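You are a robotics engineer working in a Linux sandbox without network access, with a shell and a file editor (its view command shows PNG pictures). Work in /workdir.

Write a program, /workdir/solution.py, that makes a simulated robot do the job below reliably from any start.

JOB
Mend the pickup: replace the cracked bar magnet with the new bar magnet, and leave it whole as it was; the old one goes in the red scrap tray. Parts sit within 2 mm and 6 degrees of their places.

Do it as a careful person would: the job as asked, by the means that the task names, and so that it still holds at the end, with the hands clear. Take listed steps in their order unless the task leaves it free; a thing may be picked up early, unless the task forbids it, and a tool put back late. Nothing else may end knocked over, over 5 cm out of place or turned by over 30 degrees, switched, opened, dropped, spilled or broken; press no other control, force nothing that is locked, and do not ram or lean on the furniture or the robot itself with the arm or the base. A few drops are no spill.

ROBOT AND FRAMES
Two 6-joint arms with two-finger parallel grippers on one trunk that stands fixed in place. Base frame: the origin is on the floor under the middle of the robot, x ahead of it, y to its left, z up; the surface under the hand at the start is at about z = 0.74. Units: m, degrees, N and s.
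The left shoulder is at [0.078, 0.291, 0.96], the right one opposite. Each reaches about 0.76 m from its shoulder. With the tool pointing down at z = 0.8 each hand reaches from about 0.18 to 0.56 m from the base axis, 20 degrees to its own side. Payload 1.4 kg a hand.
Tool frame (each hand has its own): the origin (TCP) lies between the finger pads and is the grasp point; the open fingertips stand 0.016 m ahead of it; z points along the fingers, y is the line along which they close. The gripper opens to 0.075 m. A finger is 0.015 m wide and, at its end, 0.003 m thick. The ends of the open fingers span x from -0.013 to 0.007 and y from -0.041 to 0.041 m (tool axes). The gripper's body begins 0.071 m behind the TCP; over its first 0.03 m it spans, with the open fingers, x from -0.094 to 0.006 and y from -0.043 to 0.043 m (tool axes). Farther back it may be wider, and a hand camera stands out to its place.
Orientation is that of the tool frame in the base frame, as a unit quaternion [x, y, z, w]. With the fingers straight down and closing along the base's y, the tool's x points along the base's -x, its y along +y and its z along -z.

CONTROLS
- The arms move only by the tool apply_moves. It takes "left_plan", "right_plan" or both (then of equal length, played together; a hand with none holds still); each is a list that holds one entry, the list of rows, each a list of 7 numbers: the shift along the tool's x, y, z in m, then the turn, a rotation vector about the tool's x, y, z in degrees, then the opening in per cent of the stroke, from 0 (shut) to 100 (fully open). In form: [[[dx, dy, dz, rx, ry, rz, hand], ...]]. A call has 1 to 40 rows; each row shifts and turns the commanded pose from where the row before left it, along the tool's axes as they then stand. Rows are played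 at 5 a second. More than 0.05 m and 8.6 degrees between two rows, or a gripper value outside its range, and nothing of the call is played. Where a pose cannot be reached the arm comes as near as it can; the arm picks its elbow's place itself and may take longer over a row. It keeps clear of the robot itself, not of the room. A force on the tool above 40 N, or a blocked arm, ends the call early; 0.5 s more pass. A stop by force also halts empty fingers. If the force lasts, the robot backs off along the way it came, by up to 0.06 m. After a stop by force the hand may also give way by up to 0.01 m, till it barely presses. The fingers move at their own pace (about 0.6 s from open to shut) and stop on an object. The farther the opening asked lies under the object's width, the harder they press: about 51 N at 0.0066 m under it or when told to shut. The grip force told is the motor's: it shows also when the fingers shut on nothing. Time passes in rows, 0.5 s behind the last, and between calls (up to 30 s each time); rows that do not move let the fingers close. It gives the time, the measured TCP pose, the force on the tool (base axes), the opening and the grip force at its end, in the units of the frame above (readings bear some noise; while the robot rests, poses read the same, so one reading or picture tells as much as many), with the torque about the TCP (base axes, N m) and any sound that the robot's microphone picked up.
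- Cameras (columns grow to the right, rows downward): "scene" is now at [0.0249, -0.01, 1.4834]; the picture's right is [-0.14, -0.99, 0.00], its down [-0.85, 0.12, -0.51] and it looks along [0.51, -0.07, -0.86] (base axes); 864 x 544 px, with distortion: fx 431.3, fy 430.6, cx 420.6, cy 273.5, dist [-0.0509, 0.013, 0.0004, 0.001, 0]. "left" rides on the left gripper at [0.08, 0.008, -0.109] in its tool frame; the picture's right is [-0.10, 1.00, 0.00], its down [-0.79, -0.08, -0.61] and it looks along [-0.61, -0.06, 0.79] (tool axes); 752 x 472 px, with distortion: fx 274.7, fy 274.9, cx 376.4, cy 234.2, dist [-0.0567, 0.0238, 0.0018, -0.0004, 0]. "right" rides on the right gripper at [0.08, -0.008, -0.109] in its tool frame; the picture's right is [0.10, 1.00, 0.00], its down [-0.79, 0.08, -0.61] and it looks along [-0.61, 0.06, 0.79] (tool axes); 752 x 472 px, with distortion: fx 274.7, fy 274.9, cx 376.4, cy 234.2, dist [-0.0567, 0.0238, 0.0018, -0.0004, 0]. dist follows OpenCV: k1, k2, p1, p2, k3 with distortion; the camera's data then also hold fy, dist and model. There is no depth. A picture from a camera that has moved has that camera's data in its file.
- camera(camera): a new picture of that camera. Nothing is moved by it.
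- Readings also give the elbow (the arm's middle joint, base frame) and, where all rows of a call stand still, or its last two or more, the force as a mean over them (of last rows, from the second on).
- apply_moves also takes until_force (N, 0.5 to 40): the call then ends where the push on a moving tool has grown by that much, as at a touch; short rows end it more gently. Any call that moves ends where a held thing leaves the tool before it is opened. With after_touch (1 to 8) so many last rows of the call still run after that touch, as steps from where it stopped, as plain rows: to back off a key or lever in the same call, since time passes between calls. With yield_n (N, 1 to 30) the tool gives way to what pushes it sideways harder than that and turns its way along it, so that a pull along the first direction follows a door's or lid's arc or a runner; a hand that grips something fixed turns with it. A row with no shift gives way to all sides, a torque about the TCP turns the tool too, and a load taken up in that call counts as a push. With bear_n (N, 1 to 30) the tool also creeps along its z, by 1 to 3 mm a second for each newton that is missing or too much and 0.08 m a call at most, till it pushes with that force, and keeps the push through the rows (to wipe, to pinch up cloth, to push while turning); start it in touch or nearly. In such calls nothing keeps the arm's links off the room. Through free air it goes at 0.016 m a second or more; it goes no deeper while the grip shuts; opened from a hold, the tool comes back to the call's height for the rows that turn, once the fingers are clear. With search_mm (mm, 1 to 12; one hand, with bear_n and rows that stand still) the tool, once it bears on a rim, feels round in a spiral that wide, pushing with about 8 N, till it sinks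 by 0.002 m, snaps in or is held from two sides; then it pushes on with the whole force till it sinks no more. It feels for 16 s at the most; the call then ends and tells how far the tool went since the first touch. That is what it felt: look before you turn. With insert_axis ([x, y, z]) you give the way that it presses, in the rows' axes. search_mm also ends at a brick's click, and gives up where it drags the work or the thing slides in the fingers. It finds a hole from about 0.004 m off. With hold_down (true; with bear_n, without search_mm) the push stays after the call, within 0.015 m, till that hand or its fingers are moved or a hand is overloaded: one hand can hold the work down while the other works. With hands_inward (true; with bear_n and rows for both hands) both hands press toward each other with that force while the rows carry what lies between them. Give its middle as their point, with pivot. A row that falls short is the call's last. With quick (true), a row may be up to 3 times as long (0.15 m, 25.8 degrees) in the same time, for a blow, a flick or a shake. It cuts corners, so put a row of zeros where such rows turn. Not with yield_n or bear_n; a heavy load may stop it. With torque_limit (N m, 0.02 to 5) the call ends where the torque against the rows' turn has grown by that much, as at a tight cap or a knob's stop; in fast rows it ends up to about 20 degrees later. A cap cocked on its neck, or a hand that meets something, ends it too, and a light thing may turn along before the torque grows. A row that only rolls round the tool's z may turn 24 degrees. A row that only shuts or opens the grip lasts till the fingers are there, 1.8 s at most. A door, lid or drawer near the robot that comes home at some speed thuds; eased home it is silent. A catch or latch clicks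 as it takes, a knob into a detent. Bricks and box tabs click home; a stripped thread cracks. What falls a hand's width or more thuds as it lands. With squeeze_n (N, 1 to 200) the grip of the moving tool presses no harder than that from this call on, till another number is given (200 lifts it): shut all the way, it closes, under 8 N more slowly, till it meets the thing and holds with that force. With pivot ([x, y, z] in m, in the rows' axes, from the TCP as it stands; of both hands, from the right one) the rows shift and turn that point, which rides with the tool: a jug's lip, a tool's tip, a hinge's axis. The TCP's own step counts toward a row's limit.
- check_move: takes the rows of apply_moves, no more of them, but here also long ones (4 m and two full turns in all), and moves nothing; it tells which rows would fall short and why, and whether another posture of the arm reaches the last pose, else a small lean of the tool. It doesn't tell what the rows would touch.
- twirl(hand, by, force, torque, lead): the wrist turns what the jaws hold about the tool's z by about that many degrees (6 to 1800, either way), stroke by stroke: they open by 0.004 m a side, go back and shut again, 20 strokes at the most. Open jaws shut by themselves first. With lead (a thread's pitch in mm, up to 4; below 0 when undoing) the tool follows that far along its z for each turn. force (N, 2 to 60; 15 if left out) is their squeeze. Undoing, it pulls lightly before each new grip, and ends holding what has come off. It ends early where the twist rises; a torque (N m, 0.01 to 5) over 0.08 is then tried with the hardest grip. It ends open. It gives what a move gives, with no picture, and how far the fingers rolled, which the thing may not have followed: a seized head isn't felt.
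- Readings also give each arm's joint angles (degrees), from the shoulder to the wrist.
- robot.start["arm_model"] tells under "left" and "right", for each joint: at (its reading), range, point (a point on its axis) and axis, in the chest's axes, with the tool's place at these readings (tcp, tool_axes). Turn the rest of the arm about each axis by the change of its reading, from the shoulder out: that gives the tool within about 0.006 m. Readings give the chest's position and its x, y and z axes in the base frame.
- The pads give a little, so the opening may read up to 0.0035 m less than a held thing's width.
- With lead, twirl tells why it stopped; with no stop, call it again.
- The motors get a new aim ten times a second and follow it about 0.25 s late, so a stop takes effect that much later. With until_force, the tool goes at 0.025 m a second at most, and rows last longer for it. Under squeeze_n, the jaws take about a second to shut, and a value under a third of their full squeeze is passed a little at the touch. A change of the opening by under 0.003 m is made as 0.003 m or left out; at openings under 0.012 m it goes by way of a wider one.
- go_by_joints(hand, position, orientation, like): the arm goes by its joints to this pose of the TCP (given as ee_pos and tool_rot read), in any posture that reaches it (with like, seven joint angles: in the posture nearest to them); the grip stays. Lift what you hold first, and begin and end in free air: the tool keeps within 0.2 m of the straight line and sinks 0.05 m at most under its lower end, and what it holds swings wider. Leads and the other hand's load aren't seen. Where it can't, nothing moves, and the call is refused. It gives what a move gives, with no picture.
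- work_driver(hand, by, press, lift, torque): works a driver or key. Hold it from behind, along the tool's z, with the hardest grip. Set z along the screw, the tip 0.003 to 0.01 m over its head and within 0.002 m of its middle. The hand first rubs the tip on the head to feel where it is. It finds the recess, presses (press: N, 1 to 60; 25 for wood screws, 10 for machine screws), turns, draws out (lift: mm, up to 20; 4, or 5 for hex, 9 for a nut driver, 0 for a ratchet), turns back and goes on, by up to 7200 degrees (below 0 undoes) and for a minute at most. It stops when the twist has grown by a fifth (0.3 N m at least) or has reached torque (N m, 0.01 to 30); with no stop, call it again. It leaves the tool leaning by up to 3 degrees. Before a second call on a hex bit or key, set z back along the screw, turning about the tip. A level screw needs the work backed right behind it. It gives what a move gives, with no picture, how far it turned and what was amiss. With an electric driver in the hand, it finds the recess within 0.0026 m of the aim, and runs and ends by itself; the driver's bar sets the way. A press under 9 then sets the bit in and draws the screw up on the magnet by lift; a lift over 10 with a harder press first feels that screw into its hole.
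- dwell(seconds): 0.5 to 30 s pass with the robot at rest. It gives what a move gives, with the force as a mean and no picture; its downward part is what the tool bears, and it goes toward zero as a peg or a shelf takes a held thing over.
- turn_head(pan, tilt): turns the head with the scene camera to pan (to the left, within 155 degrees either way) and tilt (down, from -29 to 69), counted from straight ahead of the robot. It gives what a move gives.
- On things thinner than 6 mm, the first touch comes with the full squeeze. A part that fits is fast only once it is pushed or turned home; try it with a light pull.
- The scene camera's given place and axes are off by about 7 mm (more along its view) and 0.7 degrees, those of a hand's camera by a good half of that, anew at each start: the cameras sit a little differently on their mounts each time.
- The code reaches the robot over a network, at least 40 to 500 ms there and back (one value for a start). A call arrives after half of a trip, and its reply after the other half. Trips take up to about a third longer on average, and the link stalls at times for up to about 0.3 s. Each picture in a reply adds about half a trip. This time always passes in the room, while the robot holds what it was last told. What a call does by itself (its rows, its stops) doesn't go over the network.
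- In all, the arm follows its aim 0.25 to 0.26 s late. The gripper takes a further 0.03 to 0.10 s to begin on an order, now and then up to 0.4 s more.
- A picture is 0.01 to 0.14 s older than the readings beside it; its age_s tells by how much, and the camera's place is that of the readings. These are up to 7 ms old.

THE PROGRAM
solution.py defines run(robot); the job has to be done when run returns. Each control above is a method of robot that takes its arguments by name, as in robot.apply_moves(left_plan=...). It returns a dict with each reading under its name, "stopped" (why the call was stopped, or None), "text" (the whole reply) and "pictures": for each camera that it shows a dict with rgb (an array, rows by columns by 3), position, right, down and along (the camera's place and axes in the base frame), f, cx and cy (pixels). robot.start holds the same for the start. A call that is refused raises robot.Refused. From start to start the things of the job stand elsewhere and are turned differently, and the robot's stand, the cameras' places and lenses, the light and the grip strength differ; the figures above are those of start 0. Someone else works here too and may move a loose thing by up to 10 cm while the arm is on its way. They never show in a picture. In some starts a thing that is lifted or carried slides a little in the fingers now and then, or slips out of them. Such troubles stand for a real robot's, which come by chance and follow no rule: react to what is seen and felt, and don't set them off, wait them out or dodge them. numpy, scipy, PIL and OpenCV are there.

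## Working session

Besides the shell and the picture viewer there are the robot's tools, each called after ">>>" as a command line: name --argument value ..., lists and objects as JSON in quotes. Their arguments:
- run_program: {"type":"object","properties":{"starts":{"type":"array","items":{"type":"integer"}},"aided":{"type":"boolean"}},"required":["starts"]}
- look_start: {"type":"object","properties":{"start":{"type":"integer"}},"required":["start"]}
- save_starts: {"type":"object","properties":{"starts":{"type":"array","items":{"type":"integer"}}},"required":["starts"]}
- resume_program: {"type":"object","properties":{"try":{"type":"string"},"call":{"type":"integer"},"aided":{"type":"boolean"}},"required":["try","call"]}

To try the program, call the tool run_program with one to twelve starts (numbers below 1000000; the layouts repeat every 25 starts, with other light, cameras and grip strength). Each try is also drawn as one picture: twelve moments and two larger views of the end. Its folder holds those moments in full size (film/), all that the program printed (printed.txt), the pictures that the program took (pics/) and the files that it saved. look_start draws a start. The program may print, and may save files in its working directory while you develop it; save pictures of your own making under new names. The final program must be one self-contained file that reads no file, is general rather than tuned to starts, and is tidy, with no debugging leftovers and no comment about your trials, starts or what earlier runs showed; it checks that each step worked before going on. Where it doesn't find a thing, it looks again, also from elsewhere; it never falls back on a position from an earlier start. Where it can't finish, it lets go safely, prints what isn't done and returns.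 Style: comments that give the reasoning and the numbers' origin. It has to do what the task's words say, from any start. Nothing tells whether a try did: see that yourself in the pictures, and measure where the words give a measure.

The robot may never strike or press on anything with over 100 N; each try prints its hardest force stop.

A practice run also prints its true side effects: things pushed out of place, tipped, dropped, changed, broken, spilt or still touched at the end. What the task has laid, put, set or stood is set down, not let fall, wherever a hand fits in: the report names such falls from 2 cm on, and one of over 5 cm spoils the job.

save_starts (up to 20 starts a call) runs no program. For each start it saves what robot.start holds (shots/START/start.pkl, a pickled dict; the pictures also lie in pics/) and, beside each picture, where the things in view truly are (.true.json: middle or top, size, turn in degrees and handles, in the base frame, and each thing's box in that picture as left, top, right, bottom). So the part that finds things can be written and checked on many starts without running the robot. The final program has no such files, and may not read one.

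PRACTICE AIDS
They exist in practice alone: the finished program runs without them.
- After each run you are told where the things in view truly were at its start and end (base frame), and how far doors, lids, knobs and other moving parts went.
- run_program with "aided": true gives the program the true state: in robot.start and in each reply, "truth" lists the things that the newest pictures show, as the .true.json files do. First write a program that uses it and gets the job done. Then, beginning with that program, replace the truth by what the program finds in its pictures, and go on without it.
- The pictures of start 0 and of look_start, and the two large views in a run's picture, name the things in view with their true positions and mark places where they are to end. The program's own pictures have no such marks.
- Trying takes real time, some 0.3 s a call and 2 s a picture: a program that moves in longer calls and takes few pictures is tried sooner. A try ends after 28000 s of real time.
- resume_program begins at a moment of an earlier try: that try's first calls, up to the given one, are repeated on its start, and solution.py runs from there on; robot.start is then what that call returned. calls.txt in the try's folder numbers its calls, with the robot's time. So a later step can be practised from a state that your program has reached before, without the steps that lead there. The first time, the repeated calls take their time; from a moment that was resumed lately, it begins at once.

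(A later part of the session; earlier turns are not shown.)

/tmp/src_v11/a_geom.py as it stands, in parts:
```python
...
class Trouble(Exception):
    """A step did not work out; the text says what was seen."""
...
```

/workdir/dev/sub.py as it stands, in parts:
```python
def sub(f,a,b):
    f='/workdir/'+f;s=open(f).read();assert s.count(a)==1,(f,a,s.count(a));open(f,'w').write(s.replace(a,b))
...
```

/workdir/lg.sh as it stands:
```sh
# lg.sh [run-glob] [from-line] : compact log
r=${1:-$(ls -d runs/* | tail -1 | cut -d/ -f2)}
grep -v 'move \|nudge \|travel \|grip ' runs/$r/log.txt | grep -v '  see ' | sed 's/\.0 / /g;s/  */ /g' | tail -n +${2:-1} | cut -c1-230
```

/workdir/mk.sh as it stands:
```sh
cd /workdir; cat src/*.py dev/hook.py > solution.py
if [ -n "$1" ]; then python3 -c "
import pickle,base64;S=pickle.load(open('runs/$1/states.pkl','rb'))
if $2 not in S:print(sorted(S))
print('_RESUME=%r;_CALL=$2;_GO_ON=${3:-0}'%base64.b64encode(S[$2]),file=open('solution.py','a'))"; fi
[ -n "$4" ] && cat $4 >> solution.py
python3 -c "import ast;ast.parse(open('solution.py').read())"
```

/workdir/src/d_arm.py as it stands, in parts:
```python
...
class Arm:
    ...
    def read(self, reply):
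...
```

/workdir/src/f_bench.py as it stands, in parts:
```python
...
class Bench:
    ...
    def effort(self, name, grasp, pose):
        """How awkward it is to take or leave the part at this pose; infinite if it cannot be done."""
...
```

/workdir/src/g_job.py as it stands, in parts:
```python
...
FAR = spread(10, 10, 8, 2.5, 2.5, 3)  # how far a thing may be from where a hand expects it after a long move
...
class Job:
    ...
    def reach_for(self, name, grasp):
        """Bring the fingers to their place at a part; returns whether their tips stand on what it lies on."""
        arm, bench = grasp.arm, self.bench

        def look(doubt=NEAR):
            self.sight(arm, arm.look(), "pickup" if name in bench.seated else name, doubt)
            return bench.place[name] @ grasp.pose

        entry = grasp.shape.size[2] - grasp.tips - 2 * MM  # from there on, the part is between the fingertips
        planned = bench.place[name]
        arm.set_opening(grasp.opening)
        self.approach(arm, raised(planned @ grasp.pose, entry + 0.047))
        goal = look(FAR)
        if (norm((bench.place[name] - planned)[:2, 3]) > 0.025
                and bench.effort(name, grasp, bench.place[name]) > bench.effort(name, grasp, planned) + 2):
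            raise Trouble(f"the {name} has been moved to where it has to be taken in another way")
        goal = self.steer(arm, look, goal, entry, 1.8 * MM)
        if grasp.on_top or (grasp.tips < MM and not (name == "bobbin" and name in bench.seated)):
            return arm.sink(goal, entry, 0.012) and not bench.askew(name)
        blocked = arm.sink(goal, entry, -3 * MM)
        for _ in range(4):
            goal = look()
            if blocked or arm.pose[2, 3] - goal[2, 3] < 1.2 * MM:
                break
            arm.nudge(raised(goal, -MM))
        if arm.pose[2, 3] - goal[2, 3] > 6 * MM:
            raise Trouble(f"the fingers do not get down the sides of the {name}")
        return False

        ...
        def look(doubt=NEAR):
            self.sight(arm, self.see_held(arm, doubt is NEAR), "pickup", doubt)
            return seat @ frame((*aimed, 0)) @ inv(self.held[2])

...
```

```bash
cd /workdir && sh lg.sh 066_start148 | cut -c1-200 | grep -n -B14 -A6 'TROUBLE' | head -40; sh lg.sh 066_start173 | cut -c1-200 | grep -n -B10 -A6 'TROUBLE' | head -40; sh lg.sh 066_start151 | cut -c1-200 | grep -n -B6 -A6 'TROUBLE' | head -40
```

```text
24-160 302 steer 1.2 -1 h23 y-0 | -0.8 0 h15 y0.1 | -1.3 0.7 h2 y0.2 | 1.6 1.1 h21 y0.2 | -1.4 0.9 h15 y0.1 | -1.3 0.8 h15 y0 | 0.2 -0 h11 y-0.1 m0.70 tilt 0 0.1 elbow 52
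25-164 308 LANDED 0.4 0.1 0.1 0.6 -0.4 -0.1 
26-168 313 in seat new magnet 0.72
27-168 313 TRANSFER bobbin -> pickup
28-168 313 PICK bobbin left lean 20 ends False off 0 way 0 at 527.6 242 740 0 0 -89.3
29-177 325 steer -5.9 1.8 h25 y0.2 | 1.2 0.8 h21 y-0.1 | 0.3 0.5 h11 y0.4 m0.86 tilt 0.5 0.6 elbow 79
30-185 338 INSERT
31-198 356 steer -2.8 -2.5 h21 y-0.6 | 2.3 0.2 h10 y0 | 1.5 0.3 h3 y0.1 | 0.1 0.7 h24 y0.3 | -0.4 0.5 h8 y-0.3 m0.75 tilt 0.8 0.2 elbow 46
32-203 364 LANDED -0.1 0.1 -0.1 -0.6 1.1 0.1 
33-207 369 in seat bobbin 0.93
34-207 369 TRANSFER cover -> pickup
35-207 369 PICK cover left lean 25 ends False off 0 way 0 at 450.4 201.4 740 0 0 -89.7
36-216 383 steer -0.2 1.6 h23 y-0.1 | -1.1 0.7 h15 y0.4 | 0.5 -1.1 h6 y-0.2 m0.90 tilt 0.4 2.2 elbow 103
37-224 393 INSERT
38:256 434 TROUBLE the left hand does not settle over its goal
39-256 434 steer -1.4 1.7 h24 y-0.1 | -1 -0.5 h13 y-0 | -0.2 -1 h8 y0.2 | 0.4 -1.9 h3 y0 | 1.5 -0.8 h18 y-0.5 | -2 0 h12 y-0 | -2 0.1 h12 y0.1 | 2.3 -0.5 h2 y0.2 | 1.3 0.7 h14 y-0.4 | -0.5 1 h15 y0.1 | 1
40-257 436 LAY 450 200 740 -0 -0 -90.2
41-274 470 ODD 
42-274 470 SURVEY body 0 0 0; pickup 555 84 -90; leaflet 636 164 -96; tray 489 -188 177; rest 483 -90 -90; new magnet 555 84 -90; bobbin 555 84 -90; cover 450 201 -90; sill 562 82 -89
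43-274 470 TRANSFER cover -> pickup
44-274 470 PICK cover left lean 20 ends False off 0 way 0 at 449.6 201.2 740 -0 -0 -90.2
1- 4 11 ODD 
2- 4 11 SURVEY body 0 0 0; pickup 537 84 -89; leaflet 629 167 -95; tray 477 -182 177; rest 469 -86 -89; new magnet 505 -29 -20; cracked magnet 537 84 -89; bobbin 537 84 -89; cover 537 84 -89; sill 557 8
3- 4 11 TRANSFER cover -> table
4- 4 11 PICK cover left lean 15 ends False off 0 way 0 at 536.5 84.1 768 0 0 -89.0
5- 21 52 steer 0.4 -0.5 h24 y-0.3 | -0.6 0.5 h-3 y0.1 | -2.8 1.3 h29 y0.2 | 1.6 1.1 h5 y0.3 m0.65 tilt 0.2 -0.3 elbow 36
6- 28 63 heard: pop
7: 29 63 TROUBLE the left hand does not see the pickup where it was
8- 35 79 ODD 
9- 35 79 SURVEY body 0 0 0; pickup 537 84 -89; leaflet 629 167 -95; tray 477 -182 177; rest 469 -86 -89; new magnet 505 -29 -20; cracked magnet 537 84 -89; bobbin 537 84 -89; cover 537 84 -89; sill 557 
10- 35 79 TRANSFER cover -> table
11- 35 79 PICK cover left lean 25 ends False off 0 way 0 at 536.5 84.1 768 0 0 -89.0
12- 44 102 steer -3.4 -2.5 h26 y0.1 | 1.1 -2.3 h14 y-0.5 | 1.7 -0.6 h3 y-0.1 m0.60 tilt 0.6 0.7 elbow 51
13- 54 119 SLID 1 0.1 0 0.4 0.8 -0.1 0.58 
12- 65 114 TRANSFER cracked magnet -> tray
13- 65 114 PICK cracked magnet left lean 10 ends False off 0 way 0 at 550.8 225.8 769.5 -0 -0 -90.0
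14- 72 134 steer -1.2 -1.6 h17 y-0.2 | 0.7 0.6 h5 y-0.1 m0.75 tilt 0.4 0.6 elbow 59
15- 79 144 LAY 440 -30 740 0 0 0.0
16- 89 166 TRANSFER cracked magnet -> tray
17- 89 166 PICK cracked magnet right lean 30 ends False off 0 way 0 at 438.1 -27.9 740 0 0 -0.1
18: 94 190 TROUBLE the cracked magnet has been moved to where it has to be taken in another way
19- 99 201 ODD 
20- 99 201 SURVEY body 0 0 0; pickup 551 226 -90; leaflet 648 391 -97; tray 562 -66 -90; rest 480 55 -90; new magnet 528 123 -13; cracked magnet 440 -22 1; bobbin 528 376 -90; cover 452 338 -90; sill 550
21- 99 201 TRANSFER cracked magnet -> tray
22- 99 201 PICK cracked magnet right lean 25 ends False off 0 way 0 at 440.2 -22.3 740 0 0 0.8
23:102 224 TROUBLE the cracked magnet has been moved to where it has to be taken in another way
24-107 236 ODD 
25-107 236 SURVEY body 0 0 0; pickup 551 226 -90; leaflet 648 391 -97; tray 562 -66 -90; rest 480 54 -89; new magnet 528 123 -14; cracked magnet 440 -22 0; bobbin 528 376 -90; cover 452 338 -90; sill 550
26-107 236 INSPECT cracked magnet 439.6 -22.4 740 0 0 0.2
27-110 253 in seat cracked magnet -0.15
28-110 253 MADE OUT cracked magnet merit 0.94 way 0 441.4 -22.5 740 -0 -0 -179.5 
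29-110 253 TRANSFER cracked magnet -> tray
```

```bash
cd /workdir && grep -a -n '' runs/066_start151/log.txt | awk -F: '{ $1=""; print }' | awk '$1>=84 && $1<=125' | sed 's/\.0 / /g;s/  */ /g' | cut -c1-200; echo; sh lg.sh 066_start154 | cut -c1-200 | grep -n -B3 -A4 'TROUBLE'
```

```text
 84 159 nudge -3.4 1.4 -7.7 | -0.1 -0.1 -0.3 left 0.9 1.3 -0.1 | -0.5 -0.6 0.4 F 1.6 -0.9 4.0
 85 161 nudge 2.6 -0.2 -4.6 | -0.5 -0.6 0.4 left 0.5 -1.9 -3.9 | -0.5 -0.5 0.1 F 0.5 -0.7 3.5
 87 164 grip 21.3 -> 21.5
 89 166 see magnet 0.88 -1.3 -0.3 5 -0 -0 -0.0
 89 166 TRANSFER cracked magnet -> tray
 89 166 PICK cracked magnet right lean 30 ends False off 0 way 0 at 438.1 -27.9 740 0 0 -0.1
 90 172 grip 21.3 -> 21.5
 90 172 travel left err 5.9 -5.6 -5.2 1.8 1.1 -1.7
 92 182 travel right err 0 0 0 0 0 0.0
 94 190 see magnet 0.86 8.7 31.3 -2.6 0 -0 -1.9
 94 190 TROUBLE the cracked magnet has been moved to where it has to be taken in another way
 95 191 grip 25.5 -> 25.5
 96 193 travel right err 0 0 2.6 -0 0 -0.0
 99 201 ODD 
 99 201 SURVEY body 0 0 0; pickup 551 226 -90; leaflet 648 391 -97; tray 562 -66 -90; rest 480 55 -90; new magnet 528 123 -13; cracked magnet 440 -22 1; bobbin 528 376 -90; cover 452 338 -90; sill 550
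 99 201 TRANSFER cracked magnet -> tray
 99 201 PICK cracked magnet right lean 25 ends False off 0 way 0 at 440.2 -22.3 740 0 0 0.8
 100 217 grip 21.3 -> 21.5
 100 217 travel right err 0 0 2.6 -0 0 -0.0
 102 224 see magnet 0.85 4.9 25 -1.1 0 0 -3.0
 102 224 TROUBLE the cracked magnet has been moved to where it has to be taken in another way
 103 226 grip 25.5 -> 25.5
 104 228 travel right err -0 0 3.8 -0 -0 -0.0
 107 236 ODD 
 107 236 SURVEY body 0 0 0; pickup 551 226 -90; leaflet 648 391 -97; tray 562 -66 -90; rest 480 54 -89; new magnet 528 123 -14; cracked magnet 440 -22 0; bobbin 528 376 -90; cover 452 338 -90; sill 55
 107 236 INSPECT cracked magnet 439.6 -22.4 740 0 0 0.2
 107 236 travel left err 5.9 -5.6 -5.2 1.8 1.1 -1.7
 109 253 grip 75 -> 74.5
 110 253 see tray 0.60 7.4 -6.8 -1.6 -0.6 -1.4 -0.9
 110 253 see tray 0.61 7.8 -6.3 -2.1 -0.3 -1.5 -0.9
 110 253 in seat cracked magnet -0.15
 110 253 MADE OUT cracked magnet merit 0.94 way 0 441.4 -22.5 740 -0 -0 -179.5 
 110 253 TRANSFER cracked magnet -> tray
 110 253 PICK cracked magnet right lean 30 ends False off 0 way 0 at 441.4 -22.5 740 0 0 0.5
 111 270 grip 21.3 -> 21.5
 111 270 travel left err 10.9 -2.3 -2.5 3.3 0.8 -0.8
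 112 278 travel right err -0 0 3.8 -0 -0 -0.0
 114 285 see magnet 0.82 -9.8 22 12.2 0 -0 -3.0
 117 290 nudge -0.7 -1 -9 | 1.1 -1.1 -0.8 left 1.4 3.9 2.8 | 0.7 -0.7 0.3 F 0.1 0.7 0.9
 119 292 nudge -4.5 -1.4 -9 | 0.7 -0.7 -0 left 1.8 -1.6 0 | 0.4 -0.6 -0.1 F 1.2 1 0.7
 120 292 steer -2.9 0.3 h25 y0.8 | 0.3 -1.8 h15 y0 | 0.5 -0.5 h6 y-0.2 m0.75 tilt -0.4 0.6 elbow 92
 121 295 nudge -4.4 -2.9 -10.6 | 0.4 -0.6 0.2 left -1.2 -1.6 -2.5 | 0 0 0.1 F 0.8 0.4 4.0
 122 297 nudge 0.6 -0.2 -7 | 0 0 0.1 left 0.7 -0.1 -6.7 | 0.1 1.2 -0.3 F -2.4 0.3 6.5
 123 298 grip 0 -> 11.6
 125 300 see magnet 0.71 0.4 -0.1 -0 0 -1.1 -0.1

16- 84 150 LAY 440 -60 740 0 0 -45.0
17- 94 169 TRANSFER cracked magnet -> tray
18- 94 169 PICK cracked magnet right lean 25 ends False off 0 way 0 at 442.7 -63.5 740 0 0 -45.2
19: 99 191 TROUBLE the cracked magnet has been moved to where it has to be taken in another way
20-104 203 ODD 
21-104 203 SURVEY body 0 0 0; pickup 547 187 -90; leaflet 664 344 -91; tray 556 -103 -90; rest 476 16 -90; new magnet 450 128 -60; cracked magnet 449 -44 -41; bobbin 530 334 -92; cover 448 290 -90; sill 
22-104 203 TRANSFER cracked magnet -> tray
23-104 203 PICK cracked magnet right lean 20 ends False off 0 way 0 at 449 -44.4 740 0 0 -41.5
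```

```bash
cd /workdir && cat dev/hook.py; cat dev/ov.py
```

```text
# ======== development hook
import pickle as _pk, traceback as _tb, time as _time
_F=open('log.txt','w');_FITS=[];_TR={};_S=dict(n=0,t=0,pic=None)
def _v(x): return ' '.join('%5.1f'%v for v in x)
def _md(M): return _v(twist(M)/spread(1,1,1,1,1,1))
def _say(*a): print('%3d %5.0f'%(_S['n'],_S['t']),*a,file=_F,flush=True)
def _nm(sh):
    for n,s in [*THINGS.items(),*((n.split()[-1]+('','/side','/down')[k],p) for n,v in PARTS.items() for k,p in enumerate(v)),('heldcover',HELD_COVER),('tray',TRAY_OUTLINE),('board',BARE_BOARD)]:
        if s is sh: return n
    return 'P%d'%{15:0,16:1,17:2,24:3}.get(len(sh.pieces),9) if abs(sh.size[0]-.07)<1e-4 else 'fingers'
class _Robot:
    def __init__(s,r): s.r=r;s.start=r.start;s.Refused=r.Refused
    def __getattr__(s,k):
        f=getattr(s.r,k)
        def g(**kw):
            try:o=f(**kw)
            except s.Refused as e:_S['n']+=1;_say('TROUBLE REFUSED',k,str(e)[:200]);print(_S['n'],'REFUSED');raise
            _S['n']+=1;_S['t']=o.get('t',_S['t'])
            if k=='camera' and kw['camera']!='scene' and 'last' in _S:
                h=kw['camera'];L=_S['last'];d=1000*(np.subtract(o['pictures'][h]['position'],L[h+'_ee_pos'])-Rotation.from_quat(L[h+'_tool_rot']).apply((.08,.008 if h=='left' else -.008,-.109)))
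                if norm(d)>3.5:_say('      DRIFT',_v(d),'angles',_v(L[h+'_joint angles']))
            if 'left_ee_pos' in o:_S['last']=o
            if k=='camera':_S['pic']='%03d_%s'%(_S['n'],kw['camera'])
            if k=='camera' and o.get('truth'):
                T=o['truth'];T=T['things'] if isinstance(T,dict) else T
                _S['truth']={t['name']:t for t in T if 'centre' in t};_TR[_S['n']]=_S['truth']
            for l in o['text'].split('\n'):
                if l.startswith('heard') or 'leant' in l or 'reach' in l or 'short' in l:_say('   ',l)
            if o.get('stopped'):_say('    STOP',o['stopped'],o['left_ee_pos'],o['right_ee_pos'])
            return o
        return g
def _true(name):
    t=_S.get('truth',{}).get({NEW:'new bar magnet',CRACKED:'cracked bar magnet','bobbin':'wound bobbin','cover':'pickup cover'}[name])
    if not t:return ''
    return 'TRUE %.1f %.1f z %.1f yaw %.1f tilt %.1f'%(*np.multiply(t['centre'],1000)-(0,0,740),t['yaw'],t['tilt'])
_loc=Picture.locate
def _locate(s,shape,expected,doubt,*a):
    r=_loc(s,shape,expected,doubt,*a)
    if s.size[0]<800 and _S.get('quiet')!=1:
        _say('      see %-7s %.2f'%(_nm(shape),r[1]),_md(inv(expected)@r[0]))
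    _FITS.append((_S['pic'],_nm(shape),expected,r[0],r[1],s.pose,[(x.pieces,p,m) for x,p,m in s.in_front],shape.pieces if _nm(shape)=='fingers' else None))
    return r
Picture.locate=_locate
def _wrap(cls,k,show):
    f=getattr(cls,k)
    def g(s,*a,**kw):
        t=show(s,*a,**kw)
        if t:_say(t)
        return f(s,*a,**kw)
    setattr(cls,k,g)
def _after(cls,k,show):
    f=getattr(cls,k)
    def g(s,*a,**kw):
        r=f(s,*a,**kw);_say(show(s,r,*a,**kw));return r
    setattr(cls,k,g)
def _mv(k):
    f=getattr(Arm,k)
    def g(s,goal,*a,**kw):
        p=s.pose;n=_S.get('mv',0);f(s,goal,*a,**kw);q=s.pose
        if _S.get('mv',0)!=n:return
        _S['mv']=n+1
        _say('    %-5s'%k,_v(1000*(goal-p)[:3,3]),'|',_v(twist(goal@inv(p))[3:]/DEG),' left',_v(1000*(goal-q)[:3,3]),'|',_v(twist(goal@inv(q))[3:]/DEG),' F',_v(s.reply[s.hand+'_wrist_force']))
    setattr(Arm,k,g)
_mv('move');_mv('nudge')
_sh=Job.see_held
def _see_held(J,arm,*a):
    h=J.held[2];q=_S.get('quiet');_S['quiet']=1
    try:r=_sh(J,arm,*a)
    finally:_S['quiet']=q
    if np.abs(twist(inv(h)@J.held[2])/spread(.6,.6,.6,1.5,1.5,1.5)).max()>1:_say('      SLID',_md(inv(h)@J.held[2]),'%.2f'%_FITS[-1][4],_true(J.held[0]))
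    return r
Job.see_held=_see_held
_wrap(Job,'pick',lambda s,n,g:f'PICK {n} {g.arm.hand} lean {g.lean/DEG:.0f} ends {g.by_ends} off {g.offset/MM:.0f} way {s.bench.way[n]} at {_md(s.bench.place[n])}')
_wrap(Job,'lay_down',lambda s,g:f'LAY {_md(g)}')
_wrap(Job,'insert',lambda s,g:'INSERT')
_wrap(Job,'travel',lambda s,a,g:f'  travel {a.hand} err {_md(a.error)}')
_sg=Job.sight
def _sight(J,arm,p,n,d):
    import sys
    _sg(J,arm,p,n,d)
    f=sys._getframe(1)
    if f.f_code.co_name=='insert' and J.held:_say(f'  LANDED {_md(inv(f.f_locals["seat"])@arm.pose@J.held[2])} {_true(J.held[0])}')
Job.sight=_sight
def _quiet(cls,k):
    f=getattr(cls,k)
    def g(*a):
        q=_S.get('quiet');_S['quiet']=1
        try:return f(*a)
        finally:_S['quiet']=q
    setattr(cls,k,g)
_quiet(Job,'make_out');_quiet(Job,'seen_in_seat')
_after(Job,'make_out',lambda s,R,p,n:(lambda r:f'MADE OUT {n} merit {r[0]:.2f} way {r[1]} {_md(r[2])} {_true(n)}')(max(R,key=lambda g:g[0],default=(0,0,np.eye(4)))))
_after(Job,'seen_in_seat',lambda s,r,p,n:f'  in seat {n} {r:.2f}')
_wrap(Job,'drag',lambda s,n,g,sh:f'DRAG {n} {g.arm.hand} lean {g.lean/DEG:.0f} by {_md(sh)}')
_wrap(Job,'lean_over',lambda s,a,g:'LEAN OVER')
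_wrap(Job,'inspect',lambda s,n:f'INSPECT {n} {_md(s.bench.place[n])}')
_wrap(Job,'transfer',lambda s,n,t:f'TRANSFER {n} -> {t}')
_st=Job.steer
def _steer(arm,look,goal,entry,aside):
    o=[]
    def lk():
        q=_S.get('quiet');_S['quiet']=1
        try:g=look()
        finally:_S['quiet']=q
        gate=raised(g,entry);h=arm.pose[2,3]-gate[2,3];d=(arm.pose-arm.slanted(gate,h))[:2,3]/MM;u=g[:2,3]-arm.pivots[0,:2];u/=norm(u)
        o.append('%.1f %.1f h%.0f y%.1f'%(d@u,u[0]*d[1]-u[1]*d[0],h/MM,twist(arm.pose@inv(g))[5]/DEG));_S['g']=g;return g
    try:return _st(arm,lk,goal,entry,aside)
    finally:_say('  steer',' | '.join(o),' m%.2f'%_FITS[-1][4],'tilt',_v(twist(arm.pose@inv(_S['g']))[3:5]/DEG),'elbow %.0f'%arm.angles[2])
Job.steer=staticmethod(_steer)
_after(Job,'survey',lambda s,r:'ODD '+'; '.join(n+' '+_true(n) for n in (NEW,CRACKED,'bobbin','cover') if _true(n) and not _true(n).endswith('tilt 0.0')))
_after(Job,'survey',lambda s,r:'SURVEY '+'; '.join('%s %.0f %.0f %.0f'%(n,*1000*p[:2,3],heading(p)/DEG) for n,p in s.bench.place.items()))
_after(Arm,'set_opening',lambda s,r,o,**k:'  grip %.1f -> %.1f'%(1000*o,1000*s.opening))
_ti=Trouble.__init__
def _tinit(s,*a): _ti(s,*a);_say('TROUBLE',*a);print(_S['n'],str(a[0])[:30],str(a[0])[55:75])
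Trouble.__init__=_tinit
def _enc(J,x):
    if isinstance(x,Grasp):return ('G',J.arms.index(x.arm),[(n,k) for n,v in PARTS.items() for k,p in enumerate(v) if p is x.shape][0],(x.quarters,x.lean,x.offset))
    if isinstance(x,tuple):return ('T',*[_enc(J,v) for v in x])
    return x
def _dec(J,x):
    if isinstance(x,tuple):return (Grasp(J.arms[x[1]],PARTS[x[2][0]][x[2][1]],*x[3]) if isinstance(x[3],tuple) else grasps(J.arms[x[1]],PARTS[x[2][0]][x[2][1]],False)[x[3]]) if x[0]=='G' else tuple(_dec(J,v) for v in x[1:])
    return x
_ST={}
def _saver(k):
    f=getattr(Job,k)
    def g(J,*a):
        _ST.setdefault(_S['n'],_pk.dumps(dict(fn=k,args=_enc(J,a),job={n:_enc(J,v) for n,v in J.__dict__.items() if n not in('robot','arms','bench')},arms=[{n:v for n,v in A.__dict__.items() if n not in('robot','reply')} for A in J.arms],bench={n:(v.astype(np.float16) if n=='room' and v is not None else v) for n,v in J.bench.__dict__.items() if n not in('arms','failures')})))
        return f(J,*a)
    setattr(Job,k,g)
for _k in('transfer','insert','lay_down','take_stock','inspect'):_saver(_k)
def _restore(robot):
    import base64,zlib
    D=_pk.loads(zlib.decompress(base64.b64decode(_RESUME)));J=Job.__new__(Job);J.robot=robot;J.arms=[]
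    for d in D['arms']:
        A=Arm.__new__(Arm);A.__dict__.update(d);A.robot=robot;A.reply=robot.start;J.arms.append(A)
    J.bench=Bench(J.arms);J.bench.__dict__.update(D['bench']);J.bench.room=J.bench.room.astype(np.float32)
    J.__dict__.update({n:_dec(J,v) for n,v in D['job'].items()});_S['n']=_CALL
    if not hasattr(J,'in_vain'):J.in_vain={n:[] for n in PARTS}
    if not hasattr(J,'fitted'):J.fitted=set(J.bench.seated) if NEW in J.bench.seated else set()
    return J,D['fn'],_dec(J,D['args'])
def _resumed(robot):
    J,fn,a=_restore(robot)
    try:getattr(J,fn)(*a)
    except Trouble:
        if not _GO_ON:return
        Job.begin=Job.take_stock;return J.work()
    if _GO_ON:Job.begin=lambda s:0;J.work()
_RESUME=None;MISHAPS=(Trouble,)
_run=run
def run(robot):
    try: (_resumed if _RESUME else _run)(_Robot(robot))
    except Exception as e:
        _F.write(_tb.format_exc());print('EXC',repr(e))
    finally:
        _say('END cpu %.0f'%_time.process_time());_pk.dump(_FITS,open('fits.pkl','wb'));_F.close();_pk.dump(_TR,open('truth.pkl','wb'))
        import zlib;_pk.dump({k:zlib.compress(v) for k,v in _ST.items()},open('states.pkl','wb'))
# ov.py run cols zoom call[:crop]...
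exec(open('/workdir/dev/u.py').read())
def load(run):
    run=glob.glob(f'/workdir/runs/{run}')[0];F=pickle.load(open(run+'/fits.pkl','rb'))
    calls=[int(l.split()[0]) for l in open(run+'/calls.txt') if 'camera' in l]
    files=[f for f in sorted(glob.glob(run+'/pics/*.png'),key=lambda f:int(os.path.basename(f).split('_')[0])) if '/000_' not in f]
    return F,dict(zip(calls[::-1],files[::-1]))
SH={'board':BARE_BOARD,'heldcover':HELD_COVER,**THINGS,**{n.split()[-1]+('','/side','/down')[k]:p for n,v in PARTS.items() for k,p in enumerate(v)},**{f'P{k}':pickup(*WHOLE[:k]) for k in range(4)}}
def pic_of(f,file):
    p=Picture(loadpic(file),f[5]);p.in_front=[(Shape(x),P,m) for x,P,m in f[6]];return p
if __name__=='__main__':
    F,files=load(sys.argv[1]);ims=[];z=float(sys.argv[3])
    for a in sys.argv[4:]:
        c,*cr=a.split(':');c=int(c);cr=tuple(map(int,cr[0].split(','))) if cr else (235,40,515,320)
        fs=[f for f in F if f[0] and int(f[0].split('_')[0])==c]
        p=Picture(loadpic(files[c]));im=draw(p,[],cr,z,f'{c} '+' '.join('%s %.2f'%(f[1],f[4]) for f in fs))
        for k,f in enumerate(fs[:3]):
            p=pic_of(f,files[c]);B=SH[f[1]] if f[7] is None else Shape(f[7]);it=[(B,f[3])]
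            L=[p.project(f[3],p.visible_edges(B,f[3])[0])]
            if k==0 and p.in_front and p.size[0]<800:
                B,P,_=p.in_front[0];keep=p.in_front;p.in_front=[];L.append(p.project(P,p.visible_edges(B,P)[0]))
            for j,U in enumerate(L):
                for u in (U-cr[:2]+.5)*z-.5:
                    if np.abs(u).max()<1e4: cv2.circle(im,(int(u[0]*16),int(u[1]*16)),13,(255,255,0) if j else [(255,0,255),(0,255,0),(0,0,255)][k%3],-1,cv2.LINE_AA,4)
        ims.append(im)
    sheet(ims,int(sys.argv[2]))
```

```bash
cd /workdir && cat dev/sub.py && cat src/f_bench.py
```

```text
def sub(f,a,b):
    f='/workdir/'+f;s=open(f).read();assert s.count(a)==1,(f,a,s.count(a));open(f,'w').write(s.replace(a,b))
A,B,C,D,E,F,G=['src/'+n for n in 'a_geom.py b_shapes.py c_pic.py d_arm.py e_survey.py f_bench.py g_job.py'.split()]
# ---------------------------------------------------------------- what is where, and how to get at it

STEEP = 70 * DEG  # a part that is being turned over is stood on its end at this angle
TIPPED = 50 * DEG  # one on its side is tipped so far; the cover, the tallest, falls over from 38 degrees on


class Grasp:
    """One way to hold a part, or to press on its top: with which arm, and the tool's pose in the part's frame."""

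    def __init__(self, arm, shape, quarters, lean, offset, on_top=False):
        self.arm, self.shape, self.quarters, self.lean, self.offset = arm, shape, quarters, lean, offset
        self.on_top, self.by_ends = on_top, quarters % 2 == 1
        # The fingertips go 13 mm down the part's sides, which for the magnet and the bobbin is all the way.
        self.tips = shape.size[2] if on_top else max(0.7 * MM, shape.size[2] - 13 * MM)
        # A fingertip's lowest corner lies 16 mm ahead of the TCP and 6.4 mm toward the camera.
        height = self.tips + 16 * MM * np.cos(lean) + 6.4 * MM * np.sin(lean)
        self.pose = turned(frame((offset, 0, 0)), quarters) @ tool_pose((-10 * MM * np.sin(lean), 0, height), 0, lean)
        self.looks = HELD_COVER if shape is COVER else shape
        self.width = 2 * shape.size[0 if self.by_ends else 1]
        # Round the magnet the fingers open only so far that their tips stay over the 30 mm baseplate.
        self.opening = 0 if on_top else self.width + (9 if shape is MAGNET else 14) * MM
        # Flat pads leave a part free only to slide along them and to turn about their common axis.
        self.free = np.array((0, 1, 1, 1, 0, 0) if self.by_ends else (1, 0, 1, 0, 1, 0))
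        self.slide = np.where(self.free, spread(*[1.5] * 6), spread(0.25, 0.25, 0.25, 0.4, 0.4, 0.4))
        hand = whole_hand(self.opening).points[::4]
        self.outline = apply(self.pose, hand)
        self.floor = TABLE + np.where(hand[:, 2] > -0.02, -5, 8) * MM  # only the fingertips may meet the table


@cache
def grasps(arm, shape, on_top=False):
    """An arm's grasps: in the middle, toward either end, and by the ends if the fingers open that far."""
    aside = 0.55 * shape.size[0]
    ways = [(0, 0)] + [(0, aside), (0, -aside)] * (not on_top) + [(1, 0)] * int(on_top or shape.size[0] < 0.03)
    return [Grasp(arm, shape, quarters + half, lean * DEG, offset, on_top)
            for quarters, offset in ways for half in (0, 2) for lean in range(10, 46, 5)]


class Bench:
    """The places of all things, and plans to move a part among them."""

    def __init__(self, arms):
        self.arms = arms
        self.place = {"body": np.eye(4)}
        self.way = dict.fromkeys(PARTS, UPRIGHT)
        self.seated = [CRACKED, "bobbin", "cover"]  # the parts in the pickup, from the bottom up
        self.failures = Counter()  # how often each grasp has been tried in vain
        self.room = None  # a map of how far the bare table reaches round each spot

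    def shape(self, name):
        return pickup(*self.seated) if name == "pickup" else THINGS.get(name) or PARTS[name][self.way[name]]

    def seat(self, name):
        return raised(self.place["pickup"], SEATS[name])

    def loose(self):
        return [name for name in PARTS if name in self.place and name not in self.seated]

    def askew(self, name):
        """Whether a loose part lies on anything but the table."""
        return name not in self.seated and not np.allclose(self.place[name][2], (0, 0, 1, TABLE))

    def over(self, name, pose):
        return bool((np.abs((inv(self.place[name]) @ pose)[:2, 3]) < self.shape(name).size[:2]).all())

    def gap(self, points, *names):
        """The least distance of these points from all things but the named; seated parts count with the pickup."""
        return min(self.shape(name).distance(apply(inv(pose), points)) for name, pose in self.place.items()
                   if name not in names and name not in self.seated)

    def settler(self, name):
        """A function that lets a shape down onto the other things where it is, tilting so as to lie lowest."""
        heights = np.zeros(np.multiply(Survey.SIZE, 2), np.float32)  # over the table, in cells of 1 mm
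        for other in {"pickup", "tray", "rest", *self.loose()} & set(self.place) - {name}:
            solids = [apply(self.place[other], np.r_[low, high]) for low, high, edges in self.shape(other).pieces
                      if "hollow" not in edges and (low != high).any()]
            for corners in sorted(solids, key=lambda corners: corners[:, 2].max()):
                cells = ((corners[:, :2] - Survey.ORIGIN) / MM).round().astype(np.int32)
                cv2.fillConvexPoly(heights, cv2.convexHull(cells[:, ::-1].copy()), corners[:, 2].max() - TABLE)
        angles = np.arange(-42, 43, 3) * DEG  # beyond that, it lies another way up
        tilts = Rotation.from_rotvec([(roll, pitch, 0) for roll in angles for pitch in angles]).as_matrix()

        def settled(shape, pose):
            middle = shape.size * (0, 0, 0.5)
            spot = flat(*apply(pose, middle)[:2], heading(pose))
            points = (shape.points - middle) @ (spot[:3, :3] @ tilts).transpose(0, 2, 1)
            cells = ((points[..., :2] + spot[:2, 3] - Survey.ORIGIN) / MM).round().astype(int)
            lifts = (heights[tuple(np.clip(cells, 0, np.subtract(heights.shape, 1)).T)].T - points[..., 2]).max(1)
            spot[:3, :3] = spot[:3, :3] @ tilts[lifts.argmin()]
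            return raised(spot, lifts.min()) @ frame(-middle)

        return settled

    def in_seat(self, name, pose):
        return norm((pose - self.seat(name))[:3, 3]) < MM

    def effort(self, name, grasp, pose):
        """How awkward it is to take or leave the part at this pose; infinite if it cannot be done."""
        tool, outline, nested = pose @ grasp.pose, apply(pose, grasp.outline), self.in_seat(name, pose)
        if (outline[:, 2] < grasp.floor).any() or (nested and (grasp.by_ends or grasp.offset)):
            return np.inf
        angles = grasp.arm.reach(tool)
        if angles is None:
            return np.inf
        spare = np.abs(grasp.arm.limits - angles[:, None]).min()
        motor = apply(tool @ grasp.arm.motor(angles), MOTOR.points[::4])
        gap = min(self.gap(outline[grasp.outline[:, 2] > 4 * MM], name, "pickup" if nested else name),
                  # The wrist also has to get there from above, and its place is known half as well.
                  self.gap(np.r_[motor, motor + (0, 0, 0.05)], name) / 2)
        # The hand's seen pose may yet differ by some degrees and millimetres from the planned one.
        if spare < 8 or angles[2] < 33 or gap < 3 * MM:
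            return np.inf
        # A nearly straight elbow or wrist moves the hand unevenly; under 45 degrees, the elbow also limits lifting.
        lean, straight = grasp.lean / DEG, max(0, 55 - angles[2], 145 - 3 * angles[2]) + max(0, 5 - angles[3])
        return (max(lean / 10, lean / 3 - 7) + (straight + max(0, 20 - spare)) / 4
                + max(0, 0.02 - gap) / (3 * MM) + 3 * bool(grasp.by_ends or grasp.offset) + self.failures[grasp])

    def options(self, name, poses, among=None, on_top=False):
        """For each grasp that serves at one of these poses: the least effort, and that pose; easiest first."""
        if among is None:
            among = [grasp for arm in self.arms for grasp in grasps(arm, self.shape(name), on_top)]
        found = {}
        for grasp in among:
            effort, pose = min(((self.effort(name, grasp, pose), pose) for pose in poses),
                               key=lambda option: option[0], default=(np.inf, None))
            if effort < np.inf:
                found[grasp] = effort, pose
        return dict(sorted(found.items(), key=lambda item: item[1][0]))

    def rim(self, name):
        """Points round a part, 3 mm up."""
        half_x, half_y, _ = self.shape(name).size / MM
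        rim = ring(half_x, half_y, 3, half_y)
        return np.vstack([rim + share * (np.roll(rim, 1, 0) - rim) for share in (0, 0.25, 0.5, 0.75)])

    def room_at(self, points):
        return self.room[tuple(((points[:, :2] - Survey.ORIGIN) / Survey.CELL).astype(int).T)].min()

    def free_spots(self, name, near, yaw, apart=10):
        """Poses on the table that leave room for the fingers round the part, the nearest first.

        They lie so many cells of the map apart."""
        rim = self.rim(name)
        cells = np.argwhere(self.room[::apart, ::apart] > 0.045) * apart * Survey.CELL + Survey.ORIGIN
        for x, y in cells[norm(cells - near, axis=1).argsort()]:
            points = apply(flat(x, y, yaw), rim)
            if self.room_at(points) > 0.03 and self.gap(points, name) > (0.028 if name in (NEW, CRACKED) else 0.035):
                yield flat(x, y, yaw)

    def middle_spots(self, name, count):
        """Free spots where both arms reach well, at all headings."""
        return [spot for yaw in np.arange(8) * np.pi / 4
                for spot in islice(self.free_spots(name, np.array([0.38, 0.0]), yaw, 15), count)]

    def goals(self, name, target, takes):
        """The poses at which a part may be left in the "pickup", in the "tray" or on the "table"."""
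        half_x, half_y, height = self.shape(name).size
        if target == "pickup":  # only the magnet is the same either way round
            return [turned(self.seat(name), quarters) for quarters in ((0, 2) if name == NEW else (0,))]
        if target == "tray":
            return [turned(raised(self.place["tray"], 4 * MM), eighths / 2) for eighths in range(8)]
        if target == "upright":  # tilted about an edge, so that the part comes down on its underside at the spot
            if self.way[name] == ON_SIDE:
                tilt = frame((0, -height / 2, 0), (-TIPPED, 0, 0)) @ frame((0, -half_y, 0))
            else:
                tilt = frame((half_x, 0, 0), (0, STEEP - np.pi, 0)) @ frame((half_x, 0, -height))
            return [turned(spot @ tilt, quarters) for spot in self.middle_spots(name, 5)
                    for quarters in ((0,) if self.way[name] == ON_SIDE else (0, 2))]
        # Toward the arm's own side, so that the middle stays free for passing things between the hands.
        pose, easiest = self.place[name], list(takes)[:12]
        near = pose[:2, 3] + (-0.08, 0.12 if all(grasp.arm.hand == "left" for grasp in easiest[:1]) else -0.12)
        spots = (spot for spot in self.free_spots(name, near, heading(pose))
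                 if any(self.effort(name, grasp, spot) < 5 + 3 * bool(grasp.offset) for grasp in easiest))
        return list(islice(spots, 6))

    def plan(self, name, target, held=None):
        """The grasp and the goal for bringing a part to its target, or None.

        Where no grasp serves well at both ends, the goal is a spot on the table from which one does."""
        takes = {held: (0, None)} if held else self.options(name, [self.place[name]])
        if not takes:
            return None
        leaves = self.options(name, self.goals(name, target, takes), takes if target == "table" else None)
        plans = [(takes[grasp][0] + leaves[grasp][0], grasp, leaves[grasp][1]) for grasp in takes if grasp in leaves]
        if not any(effort < 9 for effort, _, _ in plans):
            takes, leaves = ({grasp: options[grasp][0] for grasp in list(options)[:8]} for options in (takes, leaves))
            for spot in self.middle_spots(name, 12):
                there = self.options(name, [spot], [*takes, *leaves])
                onward = 0 if target == "table" else min(
                    (leaves[grasp] + there[grasp][0] for grasp in leaves if grasp in there), default=np.inf)
                plans += [(takes[grasp] + there[grasp][0] + onward, grasp, spot)
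                          for grasp in takes if grasp in there and onward < np.inf]
        return min(plans, key=lambda plan: plan[0])[1:] if plans else None

    def plan_drag(self, name):
        """How to press on a part that no grasp gets at, and the shift that drags it clear of the other things."""
        pose, rim = self.place[name], self.rim(name)
        presses, plans = list(self.options(name, [pose], on_top=True).items())[:6], []
        for eighths in np.arange(16) / 2:
            way = turned(self.place["pickup"], eighths / 2)[:3, 0]
            shifts = [frame(way * length) for length in np.arange(0, 0.1, 0.005)]
            gaps = [self.gap(apply(shift @ levelled(pose), rim), name) for shift in shifts]
            for k, shift in enumerate(shifts):
                if gaps[k] < min(gaps[0], 2 * MM) - MM:
                    break
                if k > 4 and k % 2 and self.room_at((shift @ pose)[None, :3, 3]) > 0.01:
                    plans += [(effort + self.effort(name, press, shift @ pose) + k / 4 - min(gaps[k], 0.03) / (2 * MM),
                               press, shift) for press, (effort, _) in presses]
        effort, *plan = min(plans, key=lambda plan: plan[0], default=[np.inf])
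        if effort == np.inf:
            raise Trouble(f"neither hand can get at the {name}")
        return plan

    def route(self, arm, goal, outline, *names):
        """The ways up, across and down to the goal, as low as the things in between allow.

        If it can, the way across also passes over any loose thing, in case one has been moved. It may bow
        toward the robot, to keep the wrist off the sill."""
        best, widest = None, 2 * MM
        for height in *np.arange(0.035, 0.2, 0.01), 0.02:
            start, end = (raised(pose, max(0, TABLE + height - apply(pose, outline)[:, 2].min()))
                          for pose in (arm.pose, goal))
            up = arm.line(arm.pose, start, arm.angles) or [arm.angles]  # a stretched arm cannot go straight up
            last = arm.reach(end)
            down = None if last is None else arm.line(end, goal, last)
            if down is None:
                continue
            straight = np.linspace(up[-1], last, 4 + int(np.abs(last - up[-1]).max() / 2))
            bow = np.sin(np.linspace(0, np.pi, len(straight)))[:, None] * (0, -5, 8, -3, 0, 0)
            for across in (straight, straight + bow):
                swept = np.vstack([apply(arm.corrected(arm.forward(angles)[0]),
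                                         np.r_[outline, apply(arm.motor(angles), MOTOR.points[::4])])
                                   for angles in across])
                gap = min(swept[:, 2].min() - TABLE, self.gap(swept[swept[:, 2] < TABLE + 0.3], *names))
                if gap > widest:
                    best, widest = [way for way in (up, across, down) if len(way) > 1], gap + 0.5 * MM
                if gap > 0.015:  # on its way the arm strays by up to about a centimetre
                    return best
        if best is None:
            raise Trouble(f"there is no clear way for the {arm.hand} hand")
        return best
```

```bash
cd /workdir && cp -r src /tmp/src_v12 && python3 - <<'E'
exec(open('dev/sub.py').read())
sub(G,'''        goal = look(FAR)
        if (norm((bench.place[name] - planned)[:2, 3]) > 0.025
                and bench.effort(name, grasp, bench.place[name]) > bench.effort(name, grasp, planned) + 2):
            raise Trouble(f"the {name} has been moved to where it has to be taken in another way")
''','''        goal, seen = look(FAR), bench.place[name]
        # If it seemed to have been moved there before, and the head saw that it had not, it is the hand that is off.
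        moved = all(norm((seen - pose)[:2, 3]) > 0.025 for pose in [planned, *dict(self.in_vain[name][-1:]).values()])
        if moved and bench.effort(name, grasp, seen) > bench.effort(name, grasp, planned) + 2:
            raise Trouble(f"the {name} has been moved to where it has to be taken in another way")
''')
sub(G,'''        moved = all(norm((seen - pose)[:2, 3]) > 0.025 for pose in [planned, *dict(self.in_vain[name][-1:]).values()])
''','''        known = [planned] + [where for _, where in self.in_vain[name]]
        moved = all(norm((seen - where)[:2, 3]) > 0.025 for where in known)
''')
E
sed -n 266,290p src/g_job.py; sh mk.sh 066_start151 89 1
```

```text
    def reach_for(self, name, grasp):
        """Bring the fingers to their place at a part; returns whether their tips stand on what it lies on."""
        arm, bench = grasp.arm, self.bench

        def look(doubt=NEAR):
            self.sight(arm, arm.look(), "pickup" if name in bench.seated else name, doubt)
            return bench.place[name] @ grasp.pose

        entry = grasp.shape.size[2] - grasp.tips - 2 * MM  # from there on, the part is between the fingertips
        planned = bench.place[name]
        arm.set_opening(grasp.opening)
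        self.approach(arm, raised(planned @ grasp.pose, entry + 0.047))
        goal, seen = look(FAR), bench.place[name]
        # If it seemed to have been moved there before, and the head saw that it had not, it is the hand that is off.
        known = [planned] + [where for _, where in self.in_vain[name]]
        moved = all(norm((seen - where)[:2, 3]) > 0.025 for where in known)
        if moved and bench.effort(name, grasp, seen) > bench.effort(name, grasp, planned) + 2:
            raise Trouble(f"the {name} has been moved to where it has to be taken in another way")
        goal = self.steer(arm, look, goal, entry, 1.8 * MM)
        if grasp.on_top or (grasp.tips < MM and not (name == "bobbin" and name in bench.seated)):
            return arm.sink(goal, entry, 0.012) and not bench.askew(name)
        blocked = arm.sink(goal, entry, -3 * MM)
        for _ in range(4):
            goal = look()
```

>>> resume_program --try "runs/066_start151" --call 89

```text
start 151: the program ran to its end; ended at 661 s after 226 calls; force stops 0; side effects: none; picture: runs/067_start151/film.png
truly, at the start (base frame, m): new bar magnet middle [0.523, 0.129, 0.743], turned 166.0 degrees; wound bobbin middle [0.545, 0.23, 0.782], turned -90.0 degrees; pickup cover middle [0.545, 0.23, 0.779], turned -90.0 degrees; red scrap tray top [0.555, -0.06, 0.744], turned -90.0 degrees; magnet rest middle [0.475, 0.06, 0.744], turned -90.0 degrees; red scrap tray middle [0.555, -0.06, 0.752], turned -90.0 degrees
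truly, at the end (base frame, m): wound bobbin middle [0.545, 0.23, 0.782], turned -90.0 degrees; pickup cover middle [0.545, 0.23, 0.779], turned -89.0 degrees; cracked bar magnet middle [0.559, -0.057, 0.747], turned -1.0 degrees; red scrap tray top [0.555, -0.06, 0.744], turned -90.0 degrees
94 the cracked magnet has been mo  taken in another wa
136 the left hand does not see the 
146 the left hand does not see the 
Done: the new magnet is in the pickup, and the cracked one is in the scrap tray.
```

```bash
cd /workdir && grep -a -v 'nudge\|move ' runs/067_start151/log.txt | awk '$1>=89 && $1<=170' | sed 's/\.0 / /g;s/  */ /g' | cut -c1-220
```

```text
 89 0 TRANSFER cracked magnet -> tray
 89 0 PICK cracked magnet right lean 30 ends False off 0 way 0 at 438.1 -27.9 740 0 0 -0.1
 90 172 grip 21.3 -> 21.5
 90 172 travel left err 5.9 -5.6 -5.2 1.8 1.1 -1.7
 92 182 travel right err 0 0 0 0 0 0.0
 94 189 see magnet 0.85 8.5 31.1 -2.6 0 0 -2.0
 94 189 TROUBLE the cracked magnet has been moved to where it has to be taken in another way
 95 190 grip 25.5 -> 25.5
 96 193 travel right err -0 0 2.6 -0 -0 0.0
 99 201 ODD 
 99 201 SURVEY body 0 0 0; pickup 551 226 -90; leaflet 648 391 -97; tray 562 -66 -90; rest 480 55 -90; new magnet 528 123 -14; cracked magnet 439 -22 1; bobbin 528 376 -90; cover 452 338 -90; sill 550 226 -90
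 99 201 TRANSFER cracked magnet -> tray
 99 201 PICK cracked magnet right lean 25 ends False off 0 way 0 at 439.4 -22.3 740 0 0 0.6
100 217 grip 21.3 -> 21.5
100 217 travel right err -0 0 2.6 -0 -0 0.0
102 224 see magnet 0.85 6 24.9 -1.3 0 -0 -2.7
108 232 steer 14.5 -2.9 h19 y1.2 | 2.1 -0.2 h12 y-0.1 | -0.9 1 h5 y-0 m0.75 tilt -2.9 4 elbow 79
111 237 grip 0 -> 11.6
113 239 see magnet 0.79 0 -0.3 -0 0 0.9 0.2
115 242 LAY 562 -65.8 744 0 0 0.0
115 242 travel right err 0 0 -3.3 -0 -0 -0.0
118 247 see tray 0.68 -12.5 1.2 10.1 3.4 2.3 -3.2
118 247 travel right err 8.8 -12 -6.8 -2.3 3.4 3.2
120 251 see tray 0.69 -4.9 -1 -0.5 -0 0.8 0.6
127 265 grip 21.3 -> 21.5
129 267 see magnet 0.86 -2.9 0.4 1.8 0 -0 -0.6
129 267 TRANSFER new magnet -> pickup
129 267 PICK new magnet left lean 15 ends False off 0 way 0 at 528.1 123.5 740 0 0 -13.7
130 268 grip 21.3 -> 21.5
130 268 travel right err 9.7 -15.8 -8.1 -3.1 3.4 2.6
132 278 travel left err 5.9 -5.6 -5.2 1.8 1.1 -1.7
134 286 see magnet 0.64 -0.8 -4.5 -1.4 -0 -0 -1.3
136 288 TROUBLE the left hand does not see the new magnet where it was
136 288 steer m0.48 tilt 1.6 9.5 elbow 68
137 290 grip 25.5 -> 25.5
138 292 travel left err 5.9 -5.6 -3.9 1.8 1.1 -1.7
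141 300 ODD 
141 300 SURVEY body 0 0 0; pickup 551 226 -90; leaflet 648 391 -97; tray 562 -66 -90; rest 480 55 -90; new magnet 528 123 -14; bobbin 528 376 -90; cover 452 338 -91; sill 550 226 -90
141 300 TRANSFER new magnet -> pickup
141 300 PICK new magnet left lean 20 ends False off 0 way 0 at 528.2 123.4 740 0 0 -13.7
142 307 grip 21.3 -> 22.4
142 307 travel left err 5.9 -5.6 -3.9 1.8 1.1 -1.7
144 314 see magnet 0.60 3.5 -4.9 -5.8 -0 0 -0.5
144 314 see magnet 0.60 3.5 -4.9 -5.8 -0 0 -0.5
146 317 TROUBLE the left hand does not see the new magnet where it was
146 317 steer m0.46 tilt 1 5.1 elbow 76
147 319 grip 26.4 -> 26.4
148 322 travel left err 5.9 -5.6 2 1.8 1.1 -1.7
151 330 ODD 
151 330 SURVEY body 0 0 0; pickup 551 226 -90; leaflet 648 391 -97; tray 562 -66 -90; rest 480 55 -90; new magnet 528 123 -14; bobbin 528 376 -90; cover 452 338 -90; sill 550 226 -90
151 330 INSPECT new magnet 528.2 123.5 740 0 0 -13.5
151 330 travel left err 5.9 -5.6 2 1.8 1.1 -1.7
153 344 grip 75 -> 75.0
154 344 see board 0.68 2.8 2.2 3.4 1 0.7 -0.5
154 344 in seat new magnet 0.24
154 344 MADE OUT new magnet merit 0.78 way 0 528.1 122.9 740 0 0 -13.8 
154 344 TRANSFER new magnet -> upright
154 344 PICK new magnet left lean 20 ends True off 0 way 1 at 528 122.9 740 0 0 165.9
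155 357 grip 69.3 -> 69.0
155 357 travel left err 6.3 -1.9 0.3 1.1 2.1 -1.2
158 370 see magnet/side 0.71 2.1 -11.6 12.9 -0 -0 1.3
168 382 steer -4.9 -5 h27 y-0.9 | 1 0.6 h24 y-0 | 0.1 5.4 h20 y-0.1 | -0 3 h13 y0.5 | -1 0.1 h9 y0.1 m0.71 tilt -0.1 0.2 elbow 65
```

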